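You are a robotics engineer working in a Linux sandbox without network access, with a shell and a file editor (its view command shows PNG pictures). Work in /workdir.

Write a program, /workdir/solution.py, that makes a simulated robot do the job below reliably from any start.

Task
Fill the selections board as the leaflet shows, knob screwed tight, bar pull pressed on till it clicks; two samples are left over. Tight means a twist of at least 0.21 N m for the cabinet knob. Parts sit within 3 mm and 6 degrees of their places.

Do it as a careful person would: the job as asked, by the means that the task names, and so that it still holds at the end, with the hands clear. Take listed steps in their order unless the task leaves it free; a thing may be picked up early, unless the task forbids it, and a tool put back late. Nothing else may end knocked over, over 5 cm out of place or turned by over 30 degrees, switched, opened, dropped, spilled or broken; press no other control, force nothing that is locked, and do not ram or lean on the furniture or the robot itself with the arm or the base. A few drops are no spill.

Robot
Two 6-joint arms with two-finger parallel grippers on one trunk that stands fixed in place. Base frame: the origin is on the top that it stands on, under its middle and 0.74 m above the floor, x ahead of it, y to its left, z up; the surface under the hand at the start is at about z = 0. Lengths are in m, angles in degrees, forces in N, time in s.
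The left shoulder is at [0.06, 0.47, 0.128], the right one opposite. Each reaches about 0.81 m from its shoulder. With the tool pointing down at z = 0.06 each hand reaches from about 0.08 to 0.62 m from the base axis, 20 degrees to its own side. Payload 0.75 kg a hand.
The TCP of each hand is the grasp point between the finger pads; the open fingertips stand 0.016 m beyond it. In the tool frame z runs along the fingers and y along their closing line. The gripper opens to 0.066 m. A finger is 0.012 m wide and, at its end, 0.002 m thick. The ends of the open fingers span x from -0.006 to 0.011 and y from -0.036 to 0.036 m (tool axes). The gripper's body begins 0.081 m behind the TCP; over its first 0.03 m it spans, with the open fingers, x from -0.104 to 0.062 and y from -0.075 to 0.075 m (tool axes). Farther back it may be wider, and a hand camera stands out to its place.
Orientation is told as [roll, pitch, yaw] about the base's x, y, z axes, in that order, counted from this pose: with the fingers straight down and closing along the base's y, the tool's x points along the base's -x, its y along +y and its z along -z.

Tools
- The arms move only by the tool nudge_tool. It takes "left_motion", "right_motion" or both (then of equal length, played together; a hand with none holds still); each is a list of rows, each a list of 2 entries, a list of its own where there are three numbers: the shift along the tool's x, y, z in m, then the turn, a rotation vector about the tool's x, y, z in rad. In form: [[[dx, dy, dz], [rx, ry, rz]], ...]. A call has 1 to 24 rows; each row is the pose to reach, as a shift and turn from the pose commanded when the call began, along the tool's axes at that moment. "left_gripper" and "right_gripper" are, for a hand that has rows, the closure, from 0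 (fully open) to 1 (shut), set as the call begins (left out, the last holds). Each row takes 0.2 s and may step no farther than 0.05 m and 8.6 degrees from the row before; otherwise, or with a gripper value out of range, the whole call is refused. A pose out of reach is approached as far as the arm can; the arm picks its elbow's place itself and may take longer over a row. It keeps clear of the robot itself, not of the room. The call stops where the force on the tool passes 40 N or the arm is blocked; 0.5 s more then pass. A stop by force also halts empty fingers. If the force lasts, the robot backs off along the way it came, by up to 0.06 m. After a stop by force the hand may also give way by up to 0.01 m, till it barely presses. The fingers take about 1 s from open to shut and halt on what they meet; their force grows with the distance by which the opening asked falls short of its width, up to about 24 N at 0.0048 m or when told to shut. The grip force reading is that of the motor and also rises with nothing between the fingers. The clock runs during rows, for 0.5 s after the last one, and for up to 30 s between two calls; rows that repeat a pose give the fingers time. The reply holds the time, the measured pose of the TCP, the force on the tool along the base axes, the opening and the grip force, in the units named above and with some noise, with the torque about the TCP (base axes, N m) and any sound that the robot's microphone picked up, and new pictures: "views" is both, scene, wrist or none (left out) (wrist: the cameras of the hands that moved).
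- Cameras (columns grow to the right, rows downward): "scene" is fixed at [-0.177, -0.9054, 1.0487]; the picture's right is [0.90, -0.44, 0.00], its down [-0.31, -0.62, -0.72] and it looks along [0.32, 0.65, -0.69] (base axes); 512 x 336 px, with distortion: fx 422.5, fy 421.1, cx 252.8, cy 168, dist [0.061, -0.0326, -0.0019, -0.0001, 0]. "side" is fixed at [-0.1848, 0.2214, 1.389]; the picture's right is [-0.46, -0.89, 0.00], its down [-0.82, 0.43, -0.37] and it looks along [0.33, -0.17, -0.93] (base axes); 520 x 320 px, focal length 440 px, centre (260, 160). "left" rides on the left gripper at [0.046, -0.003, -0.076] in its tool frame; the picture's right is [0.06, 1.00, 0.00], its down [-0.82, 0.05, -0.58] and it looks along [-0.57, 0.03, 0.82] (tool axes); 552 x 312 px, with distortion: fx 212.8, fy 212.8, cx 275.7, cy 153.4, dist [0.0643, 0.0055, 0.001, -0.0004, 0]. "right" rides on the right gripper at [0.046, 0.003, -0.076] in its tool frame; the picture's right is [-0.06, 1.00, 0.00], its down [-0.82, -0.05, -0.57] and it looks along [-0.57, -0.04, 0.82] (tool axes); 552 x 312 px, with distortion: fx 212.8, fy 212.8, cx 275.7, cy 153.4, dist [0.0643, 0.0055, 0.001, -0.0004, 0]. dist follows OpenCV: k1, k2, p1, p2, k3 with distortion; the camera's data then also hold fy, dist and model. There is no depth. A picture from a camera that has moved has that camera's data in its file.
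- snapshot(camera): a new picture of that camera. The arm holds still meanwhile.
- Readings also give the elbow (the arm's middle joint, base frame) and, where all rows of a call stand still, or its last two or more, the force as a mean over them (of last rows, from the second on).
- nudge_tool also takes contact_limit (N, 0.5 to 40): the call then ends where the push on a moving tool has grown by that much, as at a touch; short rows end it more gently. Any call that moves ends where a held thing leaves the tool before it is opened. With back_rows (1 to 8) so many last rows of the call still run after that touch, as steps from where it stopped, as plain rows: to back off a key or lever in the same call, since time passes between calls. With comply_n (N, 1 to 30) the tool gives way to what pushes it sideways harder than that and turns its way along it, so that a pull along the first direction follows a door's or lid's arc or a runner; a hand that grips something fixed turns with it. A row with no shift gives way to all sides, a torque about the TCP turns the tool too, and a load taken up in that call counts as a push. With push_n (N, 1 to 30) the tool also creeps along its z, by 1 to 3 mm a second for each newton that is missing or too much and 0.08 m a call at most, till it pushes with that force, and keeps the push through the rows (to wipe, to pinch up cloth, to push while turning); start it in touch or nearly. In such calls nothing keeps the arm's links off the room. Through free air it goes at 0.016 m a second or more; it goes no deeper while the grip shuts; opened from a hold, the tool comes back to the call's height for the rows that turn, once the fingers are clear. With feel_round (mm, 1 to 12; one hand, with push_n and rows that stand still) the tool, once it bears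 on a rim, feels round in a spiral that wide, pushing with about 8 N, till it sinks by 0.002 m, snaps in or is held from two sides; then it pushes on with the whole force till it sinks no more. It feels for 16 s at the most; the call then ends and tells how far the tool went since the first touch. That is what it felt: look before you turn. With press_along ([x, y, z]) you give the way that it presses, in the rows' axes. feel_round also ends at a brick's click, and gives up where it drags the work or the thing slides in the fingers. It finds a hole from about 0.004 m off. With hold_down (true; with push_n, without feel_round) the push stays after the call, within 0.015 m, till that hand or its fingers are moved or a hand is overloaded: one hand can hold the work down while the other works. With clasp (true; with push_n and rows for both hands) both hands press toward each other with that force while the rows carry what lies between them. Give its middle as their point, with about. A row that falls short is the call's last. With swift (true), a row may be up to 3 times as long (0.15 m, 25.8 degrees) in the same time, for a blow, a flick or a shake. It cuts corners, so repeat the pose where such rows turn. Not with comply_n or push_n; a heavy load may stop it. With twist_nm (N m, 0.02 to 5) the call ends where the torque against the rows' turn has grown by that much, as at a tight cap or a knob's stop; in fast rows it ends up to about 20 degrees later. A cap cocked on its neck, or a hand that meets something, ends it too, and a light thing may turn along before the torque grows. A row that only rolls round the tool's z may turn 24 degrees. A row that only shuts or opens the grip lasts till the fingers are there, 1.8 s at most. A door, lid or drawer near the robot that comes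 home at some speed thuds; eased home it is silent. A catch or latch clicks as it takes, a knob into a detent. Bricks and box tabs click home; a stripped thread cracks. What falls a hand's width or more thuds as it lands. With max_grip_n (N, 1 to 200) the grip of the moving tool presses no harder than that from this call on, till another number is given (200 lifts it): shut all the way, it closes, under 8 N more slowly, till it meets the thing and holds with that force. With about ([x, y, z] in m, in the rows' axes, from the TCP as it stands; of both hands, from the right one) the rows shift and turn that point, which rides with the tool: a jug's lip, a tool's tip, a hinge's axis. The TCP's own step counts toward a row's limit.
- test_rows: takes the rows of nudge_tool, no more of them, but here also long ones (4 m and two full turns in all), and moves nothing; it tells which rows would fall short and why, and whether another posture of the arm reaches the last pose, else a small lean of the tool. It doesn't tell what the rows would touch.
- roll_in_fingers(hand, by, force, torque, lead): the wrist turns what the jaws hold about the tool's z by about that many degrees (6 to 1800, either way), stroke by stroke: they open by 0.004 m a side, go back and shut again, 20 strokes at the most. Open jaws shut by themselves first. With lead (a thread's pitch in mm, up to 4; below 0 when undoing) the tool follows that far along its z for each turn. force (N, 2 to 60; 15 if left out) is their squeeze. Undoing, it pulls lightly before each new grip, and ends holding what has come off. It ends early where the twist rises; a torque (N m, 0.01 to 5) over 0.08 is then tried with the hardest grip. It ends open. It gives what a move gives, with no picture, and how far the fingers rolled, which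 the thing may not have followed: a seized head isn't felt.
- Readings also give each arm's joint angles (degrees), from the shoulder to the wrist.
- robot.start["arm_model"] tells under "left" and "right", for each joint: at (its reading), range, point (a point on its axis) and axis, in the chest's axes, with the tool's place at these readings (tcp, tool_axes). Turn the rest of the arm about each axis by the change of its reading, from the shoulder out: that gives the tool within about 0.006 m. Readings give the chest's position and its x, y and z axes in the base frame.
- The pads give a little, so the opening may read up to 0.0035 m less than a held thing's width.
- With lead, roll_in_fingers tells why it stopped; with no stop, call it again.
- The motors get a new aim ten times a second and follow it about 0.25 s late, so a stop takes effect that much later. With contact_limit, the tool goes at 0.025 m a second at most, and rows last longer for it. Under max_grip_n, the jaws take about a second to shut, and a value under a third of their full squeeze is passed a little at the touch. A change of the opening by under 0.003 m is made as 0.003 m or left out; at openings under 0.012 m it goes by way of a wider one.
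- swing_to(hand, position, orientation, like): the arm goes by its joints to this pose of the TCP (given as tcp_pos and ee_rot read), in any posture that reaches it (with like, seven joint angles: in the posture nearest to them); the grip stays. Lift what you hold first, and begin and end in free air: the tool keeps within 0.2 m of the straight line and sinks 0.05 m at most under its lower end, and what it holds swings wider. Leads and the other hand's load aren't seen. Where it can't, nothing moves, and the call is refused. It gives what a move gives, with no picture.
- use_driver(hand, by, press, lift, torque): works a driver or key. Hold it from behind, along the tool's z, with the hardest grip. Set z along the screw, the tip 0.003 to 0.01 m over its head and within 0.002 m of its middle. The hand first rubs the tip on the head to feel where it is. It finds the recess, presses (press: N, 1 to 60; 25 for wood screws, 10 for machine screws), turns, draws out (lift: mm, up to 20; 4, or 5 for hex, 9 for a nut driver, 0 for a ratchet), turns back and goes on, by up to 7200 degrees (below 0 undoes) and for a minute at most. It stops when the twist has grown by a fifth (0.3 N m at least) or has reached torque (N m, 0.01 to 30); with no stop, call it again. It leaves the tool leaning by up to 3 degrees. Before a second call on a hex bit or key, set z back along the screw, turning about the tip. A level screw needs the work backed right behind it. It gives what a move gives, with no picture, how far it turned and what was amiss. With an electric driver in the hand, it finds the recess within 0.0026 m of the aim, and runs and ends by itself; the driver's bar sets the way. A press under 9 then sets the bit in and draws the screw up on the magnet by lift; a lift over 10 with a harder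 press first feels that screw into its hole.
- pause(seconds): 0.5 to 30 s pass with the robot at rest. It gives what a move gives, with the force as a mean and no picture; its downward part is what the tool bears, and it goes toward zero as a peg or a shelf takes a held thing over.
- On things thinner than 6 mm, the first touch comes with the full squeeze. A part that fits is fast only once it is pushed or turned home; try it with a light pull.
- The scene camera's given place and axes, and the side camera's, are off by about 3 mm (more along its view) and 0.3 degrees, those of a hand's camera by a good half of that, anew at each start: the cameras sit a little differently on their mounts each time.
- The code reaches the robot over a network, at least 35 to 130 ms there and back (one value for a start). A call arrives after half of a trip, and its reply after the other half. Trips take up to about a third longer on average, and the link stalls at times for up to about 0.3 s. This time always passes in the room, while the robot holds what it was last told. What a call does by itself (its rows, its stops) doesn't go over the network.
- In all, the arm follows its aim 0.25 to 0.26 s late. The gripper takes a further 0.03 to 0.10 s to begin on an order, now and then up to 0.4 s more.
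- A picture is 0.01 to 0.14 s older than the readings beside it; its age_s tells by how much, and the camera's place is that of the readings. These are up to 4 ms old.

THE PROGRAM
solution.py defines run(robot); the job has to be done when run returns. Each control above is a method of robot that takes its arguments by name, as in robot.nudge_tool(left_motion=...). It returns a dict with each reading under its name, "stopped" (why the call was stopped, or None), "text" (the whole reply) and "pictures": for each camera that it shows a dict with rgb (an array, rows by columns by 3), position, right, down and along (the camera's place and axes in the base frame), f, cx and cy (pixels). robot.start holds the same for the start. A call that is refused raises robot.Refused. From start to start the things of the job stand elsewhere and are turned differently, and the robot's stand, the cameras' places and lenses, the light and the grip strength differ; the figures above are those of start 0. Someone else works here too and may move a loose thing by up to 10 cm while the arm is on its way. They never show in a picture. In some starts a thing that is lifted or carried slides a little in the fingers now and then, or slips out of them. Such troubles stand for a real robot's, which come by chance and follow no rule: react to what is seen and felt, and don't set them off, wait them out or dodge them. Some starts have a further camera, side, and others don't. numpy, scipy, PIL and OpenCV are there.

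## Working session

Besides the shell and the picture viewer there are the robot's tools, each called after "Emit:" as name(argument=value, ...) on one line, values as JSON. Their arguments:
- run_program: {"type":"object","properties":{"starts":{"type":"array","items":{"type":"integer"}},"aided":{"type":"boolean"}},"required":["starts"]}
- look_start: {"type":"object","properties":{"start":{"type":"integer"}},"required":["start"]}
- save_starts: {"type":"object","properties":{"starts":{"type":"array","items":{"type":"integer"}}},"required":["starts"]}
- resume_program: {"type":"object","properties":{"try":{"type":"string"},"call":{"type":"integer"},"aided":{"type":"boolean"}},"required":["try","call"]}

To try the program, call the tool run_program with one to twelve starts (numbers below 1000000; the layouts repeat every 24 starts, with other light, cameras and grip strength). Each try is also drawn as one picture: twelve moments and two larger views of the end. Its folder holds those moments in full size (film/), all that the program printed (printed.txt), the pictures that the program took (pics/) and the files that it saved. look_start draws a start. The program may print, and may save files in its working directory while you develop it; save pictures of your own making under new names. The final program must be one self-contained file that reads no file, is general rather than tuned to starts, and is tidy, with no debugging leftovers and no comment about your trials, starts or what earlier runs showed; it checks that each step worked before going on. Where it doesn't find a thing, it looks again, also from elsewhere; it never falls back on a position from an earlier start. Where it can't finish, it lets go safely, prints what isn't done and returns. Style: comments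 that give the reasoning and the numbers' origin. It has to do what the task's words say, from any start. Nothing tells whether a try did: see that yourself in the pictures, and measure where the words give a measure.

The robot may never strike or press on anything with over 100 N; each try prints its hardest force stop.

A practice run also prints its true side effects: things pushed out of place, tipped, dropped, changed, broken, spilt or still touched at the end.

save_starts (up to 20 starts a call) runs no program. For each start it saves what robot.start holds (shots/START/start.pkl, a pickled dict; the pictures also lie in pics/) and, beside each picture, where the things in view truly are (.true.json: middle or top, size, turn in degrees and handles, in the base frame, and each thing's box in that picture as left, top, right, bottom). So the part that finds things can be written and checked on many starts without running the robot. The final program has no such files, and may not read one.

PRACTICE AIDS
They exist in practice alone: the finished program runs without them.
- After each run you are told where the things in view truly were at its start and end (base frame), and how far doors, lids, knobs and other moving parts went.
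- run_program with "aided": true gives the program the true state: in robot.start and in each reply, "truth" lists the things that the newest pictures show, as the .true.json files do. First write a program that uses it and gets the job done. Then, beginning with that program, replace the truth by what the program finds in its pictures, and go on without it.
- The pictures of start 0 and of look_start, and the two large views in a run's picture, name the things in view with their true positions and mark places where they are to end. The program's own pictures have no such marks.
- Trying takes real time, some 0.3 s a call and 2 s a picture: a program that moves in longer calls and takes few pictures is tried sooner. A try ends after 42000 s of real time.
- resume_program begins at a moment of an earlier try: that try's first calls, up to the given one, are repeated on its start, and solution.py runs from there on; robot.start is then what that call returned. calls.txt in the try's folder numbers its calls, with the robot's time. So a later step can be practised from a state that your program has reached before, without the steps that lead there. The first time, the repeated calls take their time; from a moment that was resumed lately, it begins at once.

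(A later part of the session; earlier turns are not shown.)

View /workdir/tmp/a.png

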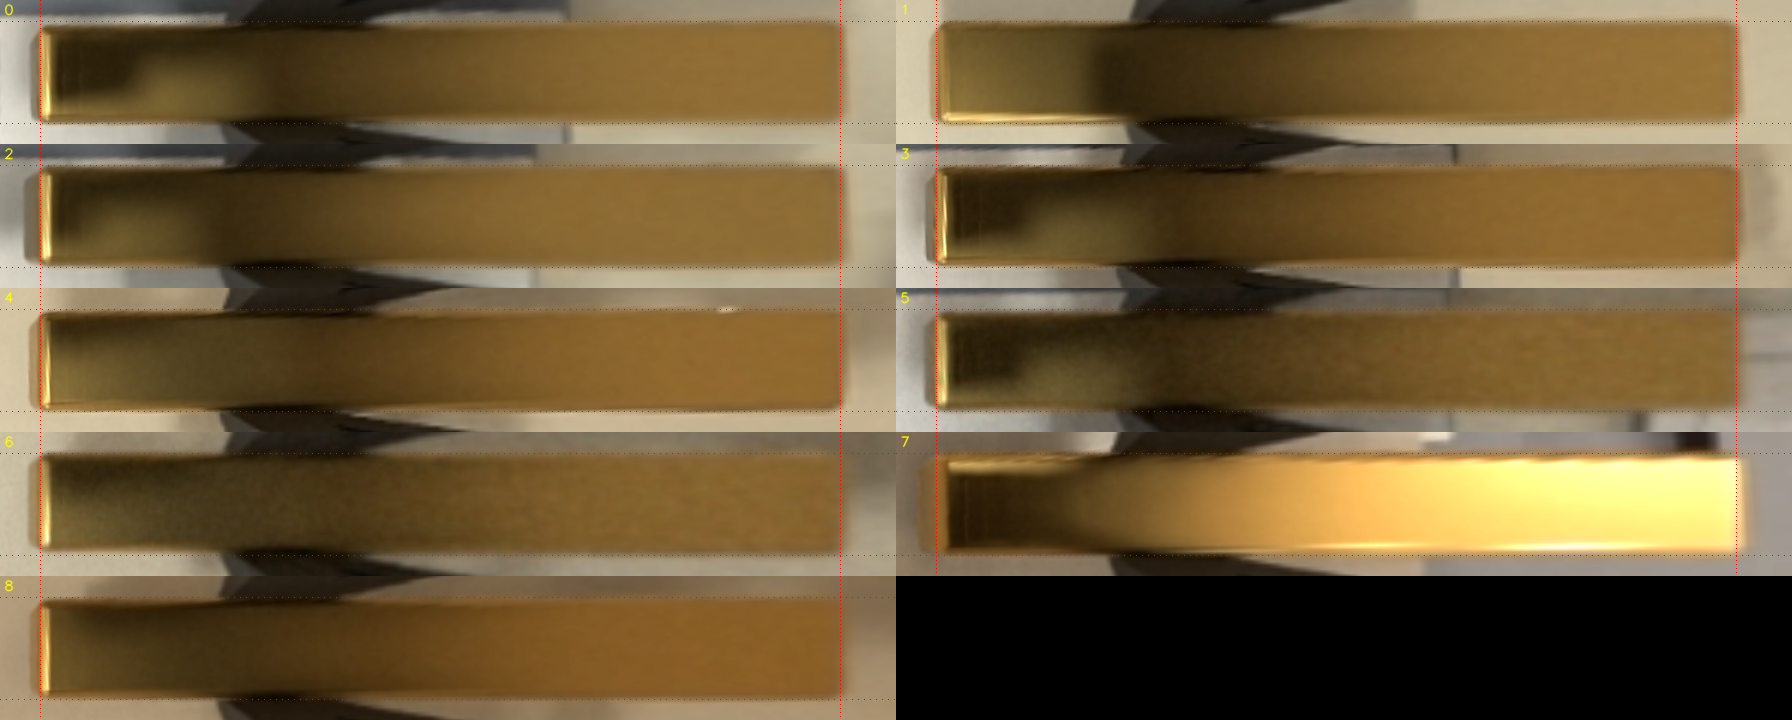

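```bash
cd /workdir && wc -l src/* && cat dev/mk.sh dev/final.sh dev/res.sh && cat src/70_job.py
```

```text
   137 src/10_geometry.py
   144 src/20_camera.py
    54 src/25_fingers.py
   146 src/30_board.py
   269 src/40_parts.py
   119 src/45_search.py
   106 src/48_scene.py
   287 src/50_hand.py
   270 src/60_plan.py
   486 src/70_job.py
  2018 total
#!/bin/bash
cd /workdir; cat src/[0-8]*.py dev/debug.py "$@" > solution.py; python3 -m py_compile solution.py
#!/bin/bash
cd /workdir; cat src/[0-8]*.py | grep -v '#D$' > solution.py; python3 -m py_compile solution.py
#!/bin/bash
# res.sh CHECKPOINT SCRIPT : build a solution that resumes at the checkpoint and runs go(job,*things) of SCRIPT
cd /workdir; cat src/[0-8]*.py dev/debug.py $2 > solution.py
echo "BLOB='$(base64 -w0 $1)'
def run(robot):
    job,things=restore(robot,BLOB)
    try: go(job,*things)
    finally: finish()" >> solution.py
python3 -m py_compile solution.py; ls -la solution.py
# --------------------------------------------------------------------------------------
# The job
# --------------------------------------------------------------------------------------
ORDER = [*RECESSES, "backplate", "knob", "pull"]  # as the leaflet numbers its steps
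ENTRY = {"backplate": STUD_TOP, "knob": STUD_TOP, "pull": PIN_TOP}  # else a recess's rim

# Poses of the left tool, mirrored for the right one, as x, y, z in the base frame, yaw and lean.
PARK = (0.34, 0.42, 0.25, 0, 0)
FIRST_LOOKS = [(0.22, 0.10, 0.24, -25, 0), (0.20, 0.04, 0.28, -10, 0), (0.26, 0.20, 0.28, -60, 0)]
SURVEY = [(0.30, 0.42, 0.28, 60, 0), (0.44, 0.33, 0.28, 0, 15), (0.40, 0.20, 0.28, -35, 20),
          (0.36, 0.33, 0.28, 0, 5), (0.26, 0.30, 0.28, 0, 0), (0.17, 0.26, 0.28, 0, -5),
          (0.12, 0.23, 0.28, 0, -20), (0.14, 0.24, 0.28, -90, 10), (0.24, 0.24, 0.28, -165, 0)]

# Looks at the board that set the joints' errors apart: the point looked at in mm, the tool's
# yaw, lean and roll, and the camera's distance.
BOARD_LOOKS = [((-20, 40), -70, 15, 0, 0.26), ((-40, 30), -30, 5, 12, 0.22), ((-50, 60), 10, 15, 0, 0.22),
               ((0, 80), -110, 5, -10, 0.22), ((-40, 60), -70, 25, 15, 0.19),
               ((-40, 90), -45, -5, -12, 0.19), ((20, 60), -90, 0, 10, 0.2)]

STROKE = 276 * DEG  # of the wrist on the knob: three calls of 23 slow rows

# Where to try a part, in mm along the tool's x and y, while it won't go in. The recesses leave
# 0.4 mm a side, and a part's place in the fingers is least certain along x.
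OFFSETS = [(0, 0), (0, 0), (0.7, 0), (-0.7, 0), (0, 0.7), (0, -0.7), (1.4, 0), (-1.4, 0)]


def station(hand, x, y, z, yaw, lean):
    return hand.base() @ pose([x, hand.outward * y, z], tool_axes(hand.outward * yaw * DEG, lean * DEG))


def looking(hand, at, yaw, lean, roll, distance):
    """The tool's pose that has a point of the board in the picture's upper part, above the fingers."""
    axes = turn(2, hand.outward * yaw * DEG) @ turn(0, hand.outward * roll * DEG) @ tool_axes(0, lean * DEG)
    eye = apply(hand.mount(), distance * unit(np.array([[0, -0.46, 1]])))[0]
    return pose([at[0] * MM, hand.outward * at[1] * MM, BOARD_TOP] - axes @ eye, axes)


def add_sighting(hand, view, shift, angle):
    """Refine a hand's errors on a picture of the board, taken from about where it thinks."""
    mount, share = fit_fingers(view, hand.camera_read, hand.width)
    if share > 0.6:
        hand.finger_shifts.append((mount - hand.camera_read)[:3, 3])
    camera, information, share = fit_board(view, view.pose, np.repeat([shift, angle], 3),
                                           view.pose[:3, 3] + 0.1 * view.pose[:3, 2])
    if share > 0.6:
        hand.sightings.append((view.joints, camera, information))
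        hand.calibrate()
    return share > 0.6


def calibrate(hand):
    """Find the board, and from several looks at it the errors of this arm and its camera."""
    for first in FIRST_LOOKS:
        hand.forget()
        hand.move(hand.arc(station(hand, *first)))
        views = [hand.look()]
        hand.base_guess = inverse(locate_board(views[0]))
        views[0].pose = hand.base_guess @ views[0].pose
        if not add_sighting(hand, views[0], 12 * MM, 2.5 * DEG):
            continue
        for look in BOARD_LOOKS:
            goal = looking(hand, *look)
            if hand.reaches(goal) > 4 * DEG:
                hand.move(hand.arc(goal))
                views.append(hand.look())
                doubt = 3 if len(hand.sightings) < 4 else 1
                add_sighting(hand, views[-1], doubt * 2 * MM, doubt * 0.5 * DEG)
        log('calibrated', hand.side, hand.calibrate(), hand.base()[:3, 3] * 1000)  #D
        if (hand.calibrate() < 2).sum() >= 5:  # residuals in units of their expected size
            for view in views:
                view.pose = hand.tool_at(view.joints) @ hand.mount()
            hand.table = table_colour(views)
            return
    raise Trouble(f"the {hand.side} hand's camera does not find the board")


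class Job:
    def __init__(self, robot):
        self.hands = [Hand(robot, side) for side in ("left", "right")]
        self.scene = self.planner = None
        self.surveys = 0
        self.done = []

    def prepare(self):
        for hand in self.hands[::-1]:
            hand.move(hand.arc(station(hand, *PARK)))
        for hand in self.hands:
            calibrate(hand)
            hand.move(hand.arc(station(hand, *PARK)))
        self.scene = Scene(self.hands[0].base(), [hand.chain.shoulder for hand in self.hands])
        self.planner = Planner(self.scene, self.hands)
        self.survey()

    # ---- getting about ----
    def travel(self, hand, goal, must=False):
        path = self.planner.route(hand, goal) or must and self.planner.route(hand, goal, must=True)
        if not path:
            raise Trouble(f"the {hand.side} arm finds no clear way")
        hand.move(path)

    def park(self, hand):
        if np.linalg.norm(difference(station(hand, *PARK), hand.aim)) > 0.01:
            self.travel(hand, station(hand, *PARK), True)

    def make_way(self, hand):
        for other in self.hands:
            if other is not hand:
                self.park(other)

    def possible(self, hold):
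        self.make_way(hold.hand)
        return self.planner.route(hold.hand, above(hold.tool), hold.tool) is not None

    def withdraw(self, hand, opening):
        """Open, and draw back along the fingers."""
        hand.open(opening)
        hand.shift(-45 * MM * hand.aim[:3, 2])
        if hand.adrift:
            hand.regain()

    # ---- looking ----
    def survey(self):
        """Look over the whole table with both hands, each time from slightly different places."""
        views = []
        vary = np.array([15 * MM, 15 * MM, 0, 20, 0]) * np.sin(self.surveys * np.array([2, 4, 0, 2, 0]))
        self.surveys += 1
        for hand in self.hands:
            self.make_way(hand)
            hand.open()
            for look in SURVEY:
                path = self.planner.route(hand, station(hand, *(look + vary)))
                if path is None: log('survey skips', hand.side, look)  #D
                if path is not None:
                    hand.move(path)
                    views.append(hand.look())
        self.scene.read_survey(views)
        log_survey(self.scene)  #D

    def sight_loose(self, hand, part, reach):
        """Find a part anew near where it was. Returns the tool's pose at the picture."""
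        view = hand.look()
        tilted = abs(part.pose[2, :3]).max() < np.cos(2 * DEG)
        found, score = fit_resting(part, [view], part.pose, reach, 3 * DEG * tilted)
        log('loose', part.name, mmd(difference(found, part.pose)), round(score, 2), fit=(part.name, found))  #D
        if score < FOUND:
            raise Trouble(f"the {part.name} is not where it was")
        part.pose = found
        return view.tool

    def sight_held(self, hand, view):
        """Measure how the part sits in the fingers. The pads leave it free only in their plane."""
        part, expected = hand.held, view.tool @ hand.first_grip
        pads = view.tool @ pose(PAD - 4 * MM * UP)
        spread = np.array([2 * MM, 0.5 * MM, 2 * MM, 0.5 * DEG, 3 * DEG, 0.7 * DEG])
        # Colour finds a part that has slid, but shadows mislead it, so it has to be clearly better.
        slid, _ = match_colour(part, [view], expected, pads, spread * [1.5, 1, 1.5, 0, 1.5, 0])
        fits = []
        for start, handicap in ((expected, 0), (view.tool @ hand.grip, 0.02), (slid, 0.08)):
            # Over its backplate the knob's outline is brass on brass, but its bevels show well.
            found, share = match_edges(part, [view], expected, pads, spread, start, creases=part.name == "knob")
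            fits.append((share - handicap, found))
        hand.grip = inverse(view.tool) @ max(fits, key=lambda fit: fit[0])[1]
        log('  held', mmd(difference(hand.grip, hand.first_grip)), np.array([f[0] for f in fits]), fit=(part.name, view.tool @ hand.grip))  #D

    def sight_board(self, view, part, at, fresh):
        """Measure the board's pose near a part's seat, past that part at its pose at.

        The board is loose, and an arm's errors differ from place to place."""
        board = self.scene.board
        if fresh:
            board = flat_pose(*board[:2, 3], 0, yaw_of(board))
        blockers = self.scene.seated() + [(part.body, inverse(board) @ at)]
        for doubt in (4, 12) if fresh else (1, 4, 12):
            spread = np.array([doubt * MM, doubt * MM, 0.7 * MM, 0.15 * DEG, 0.15 * DEG, doubt / 4 * DEG])
            camera, _, share = fit_board(view, inverse(board) @ view.pose, spread,
                                         self.scene.seat(part)[:3, 3], blockers)
            log('  board', doubt, mmd(difference(view.pose @ inverse(camera) @ self.scene.seat(part), self.scene.seat(part))), round(share, 2))  #D
            if share > 0.5:
                self.scene.board = view.pose @ inverse(camera)
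                return
        raise Trouble("the board does not show as expected")

    def sight_seated(self, hand, part, height=0.0):
        """Whether a part that the hand has just left is at its seat, or this high over it.

        One look cannot tell a part that is high from one that is near, so it takes two."""
        scene, seat = self.scene, above(self.scene.seat(part), height)
        views, start = [], hand.aim
        for aside in np.array([[0, 0, 0], [70, 0, -15], [25, 60, -15], [25, -60, -15]]) * MM:
            if views:
                path = self.planner.route(hand, start @ pose(aside))
                if path is None:
                    continue
                hand.move(path)
            view = hand.look()
            self.sight_board(view, part, scene.board @ seat, True)
            view.pose = inverse(scene.board) @ view.pose
            views.append(view)
            log('  at', fit=(part.name, scene.board @ seat)); DATA[-1]['in_board'] = view.pose  #D
            if len(views) == 2:
                break
        sunk = BOARD_TOP - RECESS_FLOOR if part.name in RECESSES else 1 * MM
        spread = np.array([1.5 * MM, 1.5 * MM, 3 * MM, 4 * DEG, 4 * DEG, DEG * (part.period > 0)])
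        fits = []
        for guess in (seat, match_colour(part, views, above(seat, 2 * MM), seat, spread)[0]):
            found, share = match_edges(part, views, guess, guess, spread, sunk=sunk)
            fits.append((share + colour_scores(part, views, found, found[None])[0], found))
            log('  fit', mmd(difference(found, seat)), round(share, 2), round(fits[-1][0], 2))  #D
        score, found = max(fits, key=lambda fit: fit[0])
        off = apply(found, part.body.corners) - apply(seat, part.body.corners)
        log('seated', part.name, mmd(difference(found, seat)), round(score, 2), 'rise', round(off[:, 2].max() * 1000, 1), truth(part.name), fit=(part.name, scene.board @ found))  #D
        if score < FOUND:
            raise Trouble(f"the {part.name} has not stayed at its place")
        part.pose = scene.board @ found
        # A part that has caught on a recess's rim is 6 mm high there.
        return off[:, 2].max() < 3.5 * MM and np.linalg.norm(off.mean(axis=0)[:2]) < 2.5 * MM

    # ---- handling ----
    def take(self, part, hold):
        """Pick a part up. Tells False if it lies so differently that the plan no longer holds."""
        hand, grasp = hold.hand, hold.grasp
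        part.pose = hold.pose
        hand.open(hold.opening)
        self.travel(hand, above(hold.tool))
        # First with the fingertips 6 mm over the part, which somebody may have moved meanwhile.
        hover = (apply(part.pose, part.body.corners)[:, 2].max() + 6 * MM
                 - apply(hold.tool, finger_points(hold.opening))[:, 2].min())
        descent = Descent(hand)
        descent.rehearse(above(hold.tool, hover + 4 * MM))
        self.sight_loose(hand, part, 7 * MM)
        change = difference(part.pose, hold.pose)
        if np.linalg.norm(change[:2]) > 8 * MM or np.linalg.norm(change[3:]) > 8 * DEG:
            hand.shift(45 * MM * UP)
            return False
        descent.rehearse(above(part.pose @ grasp.tool, hover), 1.5 * MM, 3)
        for _ in range(4):
            descent.rehearse(part.pose @ grasp.tool)
            tool = self.sight_loose(hand, part, 1.5 * MM)
            miss = difference(inverse(tool) @ part.pose, inverse(grasp.tool))
            if np.linalg.norm(miss[:3]) < 1.8 * MM:
                break
        log('take', part.name, hand.side, mmd(miss), descent.count)  #D
        if np.linalg.norm(miss[:3]) > 4 * MM:
            raise Trouble(f"the fingers do not get down round the {part.name}")
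        hand.shut()
        if not -4 * MM < hand.width - part.width < 1.5 * MM:
            raise Trouble(f"the fingers have not got hold of the {part.name}")
        # Shutting has centred and squared the part between the pads.
        hand.grip = hand.first_grip = moved(inverse(grasp.tool), miss * [1, 0, 1, 0, 1, 0])
        hand.held, hand.source = part, hold
        hand.source.pose = part.pose
        hand.shift(45 * MM * UP)
        return True

    def put(self, hold):
        """Set the held part down on the table."""
        hand, part = hold.hand, hold.hand.held
        goal = hold.pose @ inverse(hand.grip)
        self.travel(hand, above(goal))
        descent = Descent(hand)
        descent.rehearse(above(goal, 12 * MM), MM, 3)
        descent.to(above(goal, -3 * MM))  # far from the board, heights are known to about 3 mm
        part.pose = hold.pose
        log('put', part.name, mmd(difference(hand.tool @ hand.grip, hold.pose)))  #D
        self.withdraw(hand, hold.opening)

    def set_in(self, hold):
        """Bring the held part into its recess, or onto its stud or pins, and let it go.

        Returns how high over its seat it was left."""
        hand, part, scene = hold.hand, hold.hand.held, self.scene
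        seat = pose(scene.seat(part)[:3, 3], (inverse(scene.board) @ hold.pose)[:3, :3])
        entry = ENTRY.get(part.name, BOARD_TOP) - seat[2, 3]

        def goal(height, offset=(0, 0)):
            return scene.board @ above(seat, height) @ inverse(hand.grip) @ pose([*offset, 0])

        def height():
            return (inverse(scene.board) @ hand.tool @ hand.grip)[2, 3] - seat[2, 3]

        def measure(fresh):
            view = hand.look()
            self.sight_held(hand, view)
            self.sight_board(view, part, view.tool @ hand.grip, fresh)
            return view.tool

        self.travel(hand, goal(entry + 25 * MM))
        measure(True)
        descent = Descent(hand)
        descent.rehearse(goal(entry + 8 * MM))
        for offset in np.array(OFFSETS) * MM:
            # Rehearse to 3 mm over the entry until the part arrives true, then go on down.
            for _ in range(4):
                descent.to(goal(entry + 3 * MM, offset))
                tool = measure(False)
                descent.learn(tool)
                miss = difference(tool @ hand.grip, goal(entry + 3 * MM, offset) @ hand.grip)
                log(' hover', mmd(miss))  #D
                if (np.hypot(*miss[:2]) < 0.5 * MM and abs(miss[2]) < MM
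                        and (abs(miss[5]) < 0.3 * DEG or not part.period)):
                    break
            descent.to(goal(entry - 2 * MM, offset))
            log('landed', mmd(difference(hand.tool @ hand.grip, goal(entry) @ hand.grip)), hand.force)  #D
            hand.shift(-7 * MM * UP, 1.5 * MM)
            log('pushed', part.name, mmd(difference(hand.tool @ hand.grip, goal(entry) @ hand.grip)), hand.force, hand.heard)  #D
            # Pressed on a rim, the arm's give alone reads as up to 3 mm.
            if height() < entry - 4.5 * MM:
                if part.name == "backplate":  # its stud is long, and the fingers end at the door's face
                    hand.shift((2 * MM - height()) * UP, 3 * MM)
                if part.name == "knob":
                    for _ in range(3):
                        hand.roll(FIRST_TURN / 3, 8 * DEG)
                left = max(height(), 0)
                part.pose = scene.board @ above(seat, left)
                self.withdraw(hand, hold.opening)
                return left
        raise Trouble(f"the {part.name} does not go into its place")

    def bring(self, part):
        """Take a part to its seat, by way of the table where it needs a new grip."""
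        for _ in range(6):
            if part.pose is None:
                raise Trouble(f"the {part.name} is not to be seen")
            taking, giving, final = self.planner.next_move(part, self.possible)
            hand = taking.hand
            log('plan', part.name, taking.hand.side, round(taking.cost, 1), 'lean', lean_of(taking.tool), lean_of(giving.tool), 'open', mmd([taking.opening, giving.opening]), final, taking.hand.joints_for(np.array([taking.tool, giving.tool])).ravel() // DEG)  #D
            if not self.take(part, taking):
                continue
            if not final:
                self.put(giving)
                continue
            self.sight_held(hand, hand.look())
            hand.heard = ""
            height = self.set_in(giving)
            # The knob and the pull stay high until they are made fast.
            if self.sight_seated(hand, part, height * (part.name in ("knob", "pull"))):
                part.seated = True
                return
        raise Trouble(f"the {part.name} is no nearer to its place")

    # ---- making fast ----
    def hover_over(self, part, hold, descent, height):
        """Bring a hand to this height over its hold on a seated part, and move the hold with the board."""
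        hand, board = hold.hand, self.scene.board
        self.make_way(hand)
        hand.open(hold.opening)
        self.travel(hand, above(hold.tool, height + 20 * MM))
        self.sight_board(hand.look(), part, board @ self.scene.seat(part), True)
        hold.tool = self.scene.board @ inverse(board) @ hold.tool
        descent.rehearse(above(hold.tool, height), 0.7 * MM, 3)

    def press(self, part):
        """Press on a seated part's middle with the shut fingers till it snaps."""
        # The fingertips lie across the pull's bar, so that they cannot slip off it.
        hold = self.planner.best_at_seat(part, [Grasp([0, 0, part.height / MM], tool_axes(90 * DEG))])
        hand, hold.opening, descent = hold.hand, 0.0, Descent(hold.hand)
        self.hover_over(part, hold, descent, 14 * MM)
        descent.to(above(hold.tool, 4 * MM))
        hand.heard, start = "", hand.aim
        for _ in range(30):
            # The arm yields about 1 mm for each newton. A push fit takes up to 25 N, and friction
            # adds to the reading; at that force only the steering goes on.
            stopped = hand.push(hold.tool, 2 * MM * (hand.force[2] < 33))
            log(' press', mmd(difference(hand.tool, hold.tool)), hand.force, hand.heard)  #D
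            if stopped or "snap" in hand.heard:
                break
        hand.move(hand.line(start, 5 * MM) + hand.line(above(start), 10 * MM, start))
        if hand.adrift:
            hand.regain()
        hand.open()
        return hand

    def run_down(self, hand, twists):
        """One stroke on the knob. Tells whether it has turned stiff; else its twists are noted.

        A stop comes 0.3 s late, so the stroke is slow, and the grip so light that it slips
        rather than wrench the thread."""
        for _ in range(3):
            stopped = hand.roll(STROKE / 3, 4 * DEG, twist_nm=0.1)
            log(' stroke', stopped, round(hand.twist, 3), hand.width, hand.force, truth('knob'))  #D
            if stopped or hand.twist > np.median(twists) + 0.12:
                return True
            twists.append(hand.twist)
        return False

    def last_turn(self, hand, friction):
        """Turn the knob on in small steps. Tells whether it came up tight."""
        twists = []
        for _ in range(40):
            hand.roll(0.7 * DEG, DEG)
            twists.append(hand.twist - friction)
            # This is well over the 0.21 N m asked for. A weak grip slips before the first mark,
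            # and then the twist levels off.
            if twists[-1] > 0.31 or len(twists) > 9 and min(twists[-6:]) > 0.25:
                log(' twists', friction, np.array(twists))  #D
                return True
        log(' twists', friction, np.array(twists))  #D
        return False

    def screw_tight(self, knob):
        hold = self.planner.best_at_seat(knob, grasps(knob))
        hand, descent = hold.hand, Descent(hold.hand)
        hold.tool = hold.tool @ flat_pose(0, 0, 0, -STROKE / 2 - hand.wound(hold.tool))
        stiff, twists = False, [0.06]  # about what the wrist's own friction reads as
        for _ in range(20):  # it has about 5 mm to go, at 1 mm a turn
            self.hover_over(knob, hold, descent, 28 * MM)
            descent.rehearse(above(hold.tool, 2.5 * MM), MM, 3)
            log(' regrip', mmd(difference(hand.tool, hold.tool)))  #D
            hand.shut(200 if stiff else 12)
            if not -4.5 * MM < hand.width - knob.width < 1.5 * MM:
                raise Trouble("the fingers have not got hold of the knob")
            tight = stiff and self.last_turn(hand, max(np.median(twists), 0.06))
            stiff = not stiff and self.run_down(hand, twists)
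            log(' after', mmd(difference(hand.tool, hold.tool)), truth('knob'))  #D
            self.withdraw(hand, hold.opening)
            if tight:
                return hand
        raise Trouble("the knob turns without coming tight")

    def make_fast(self, part):
        if part.name == "knob":
            if not self.sight_seated(self.screw_tight(part), part):
                raise Trouble("the knob is tight but not down on its backplate")
        elif part.name == "pull" and not any("snap" in hand.heard for hand in self.hands):
            hand = self.press(part)
            if "snap" not in hand.heard:
                raise Trouble("the pull has not clicked")
            if not self.sight_seated(hand, part):
                raise Trouble("the pull has clicked but does not sit right")

    # ---- the whole ----
    def let_go(self):
        """Put back whatever is held, and bring both hands clear."""
        for hand in self.hands:
            if hand.held:
                hand.regain()
                try:
                    self.put(hand.source)
                except Trouble:
                    self.set_down(hand)
            elif hand.aim[2, 3] < 0.1 or hand.adrift:
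                hand.open(hand.width + 12 * MM)
                hand.regain()
                hand.move(hand.line(highest(hand, hand.aim, max(hand.aim[2, 3] + 30 * MM, 70 * MM)), 10 * MM))
        for hand in self.hands:
            self.park(hand)

    def set_down(self, hand):
        """As a last resort, lower what is held till it touches something, and leave it there."""
        while hand.held and (hand.tool @ hand.grip)[2, 3] > 0:
            if hand.play(hand.line(above(hand.aim, -15 * MM), 3 * MM), contact_limit=12):
                break
        self.withdraw(hand, hand.width + 12 * MM)

    def fit(self, part):
        for attempt in range(5):
            try:
                if attempt:
                    self.let_go()
                    if not part.seated:
                        self.survey()
                if not part.seated:
                    self.bring(part)
                self.make_fast(part)
                self.done.append(part.name)
                return
            except Trouble as trouble:
                log('TROUBLE', trouble, truth(part.name))  #D
                print(f"{part.name}: {trouble}")
        raise Trouble(f"the {part.name} could not be fitted, and the later steps have to wait for it")


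def run(robot):
    job = Job(robot)
    try:
        job.prepare()
        for name in ORDER:
            job.fit(job.scene.parts[name])
    except Trouble as trouble:
        print(f"Giving up: {trouble}")
    try:
        job.let_go()
    except Trouble as trouble:
        print(f"The hands are not clear: {trouble}")
    left = [name for name in ORDER if name not in job.done]
    print("Not done: " + ", ".join(left) if left else "The board is filled.")
```

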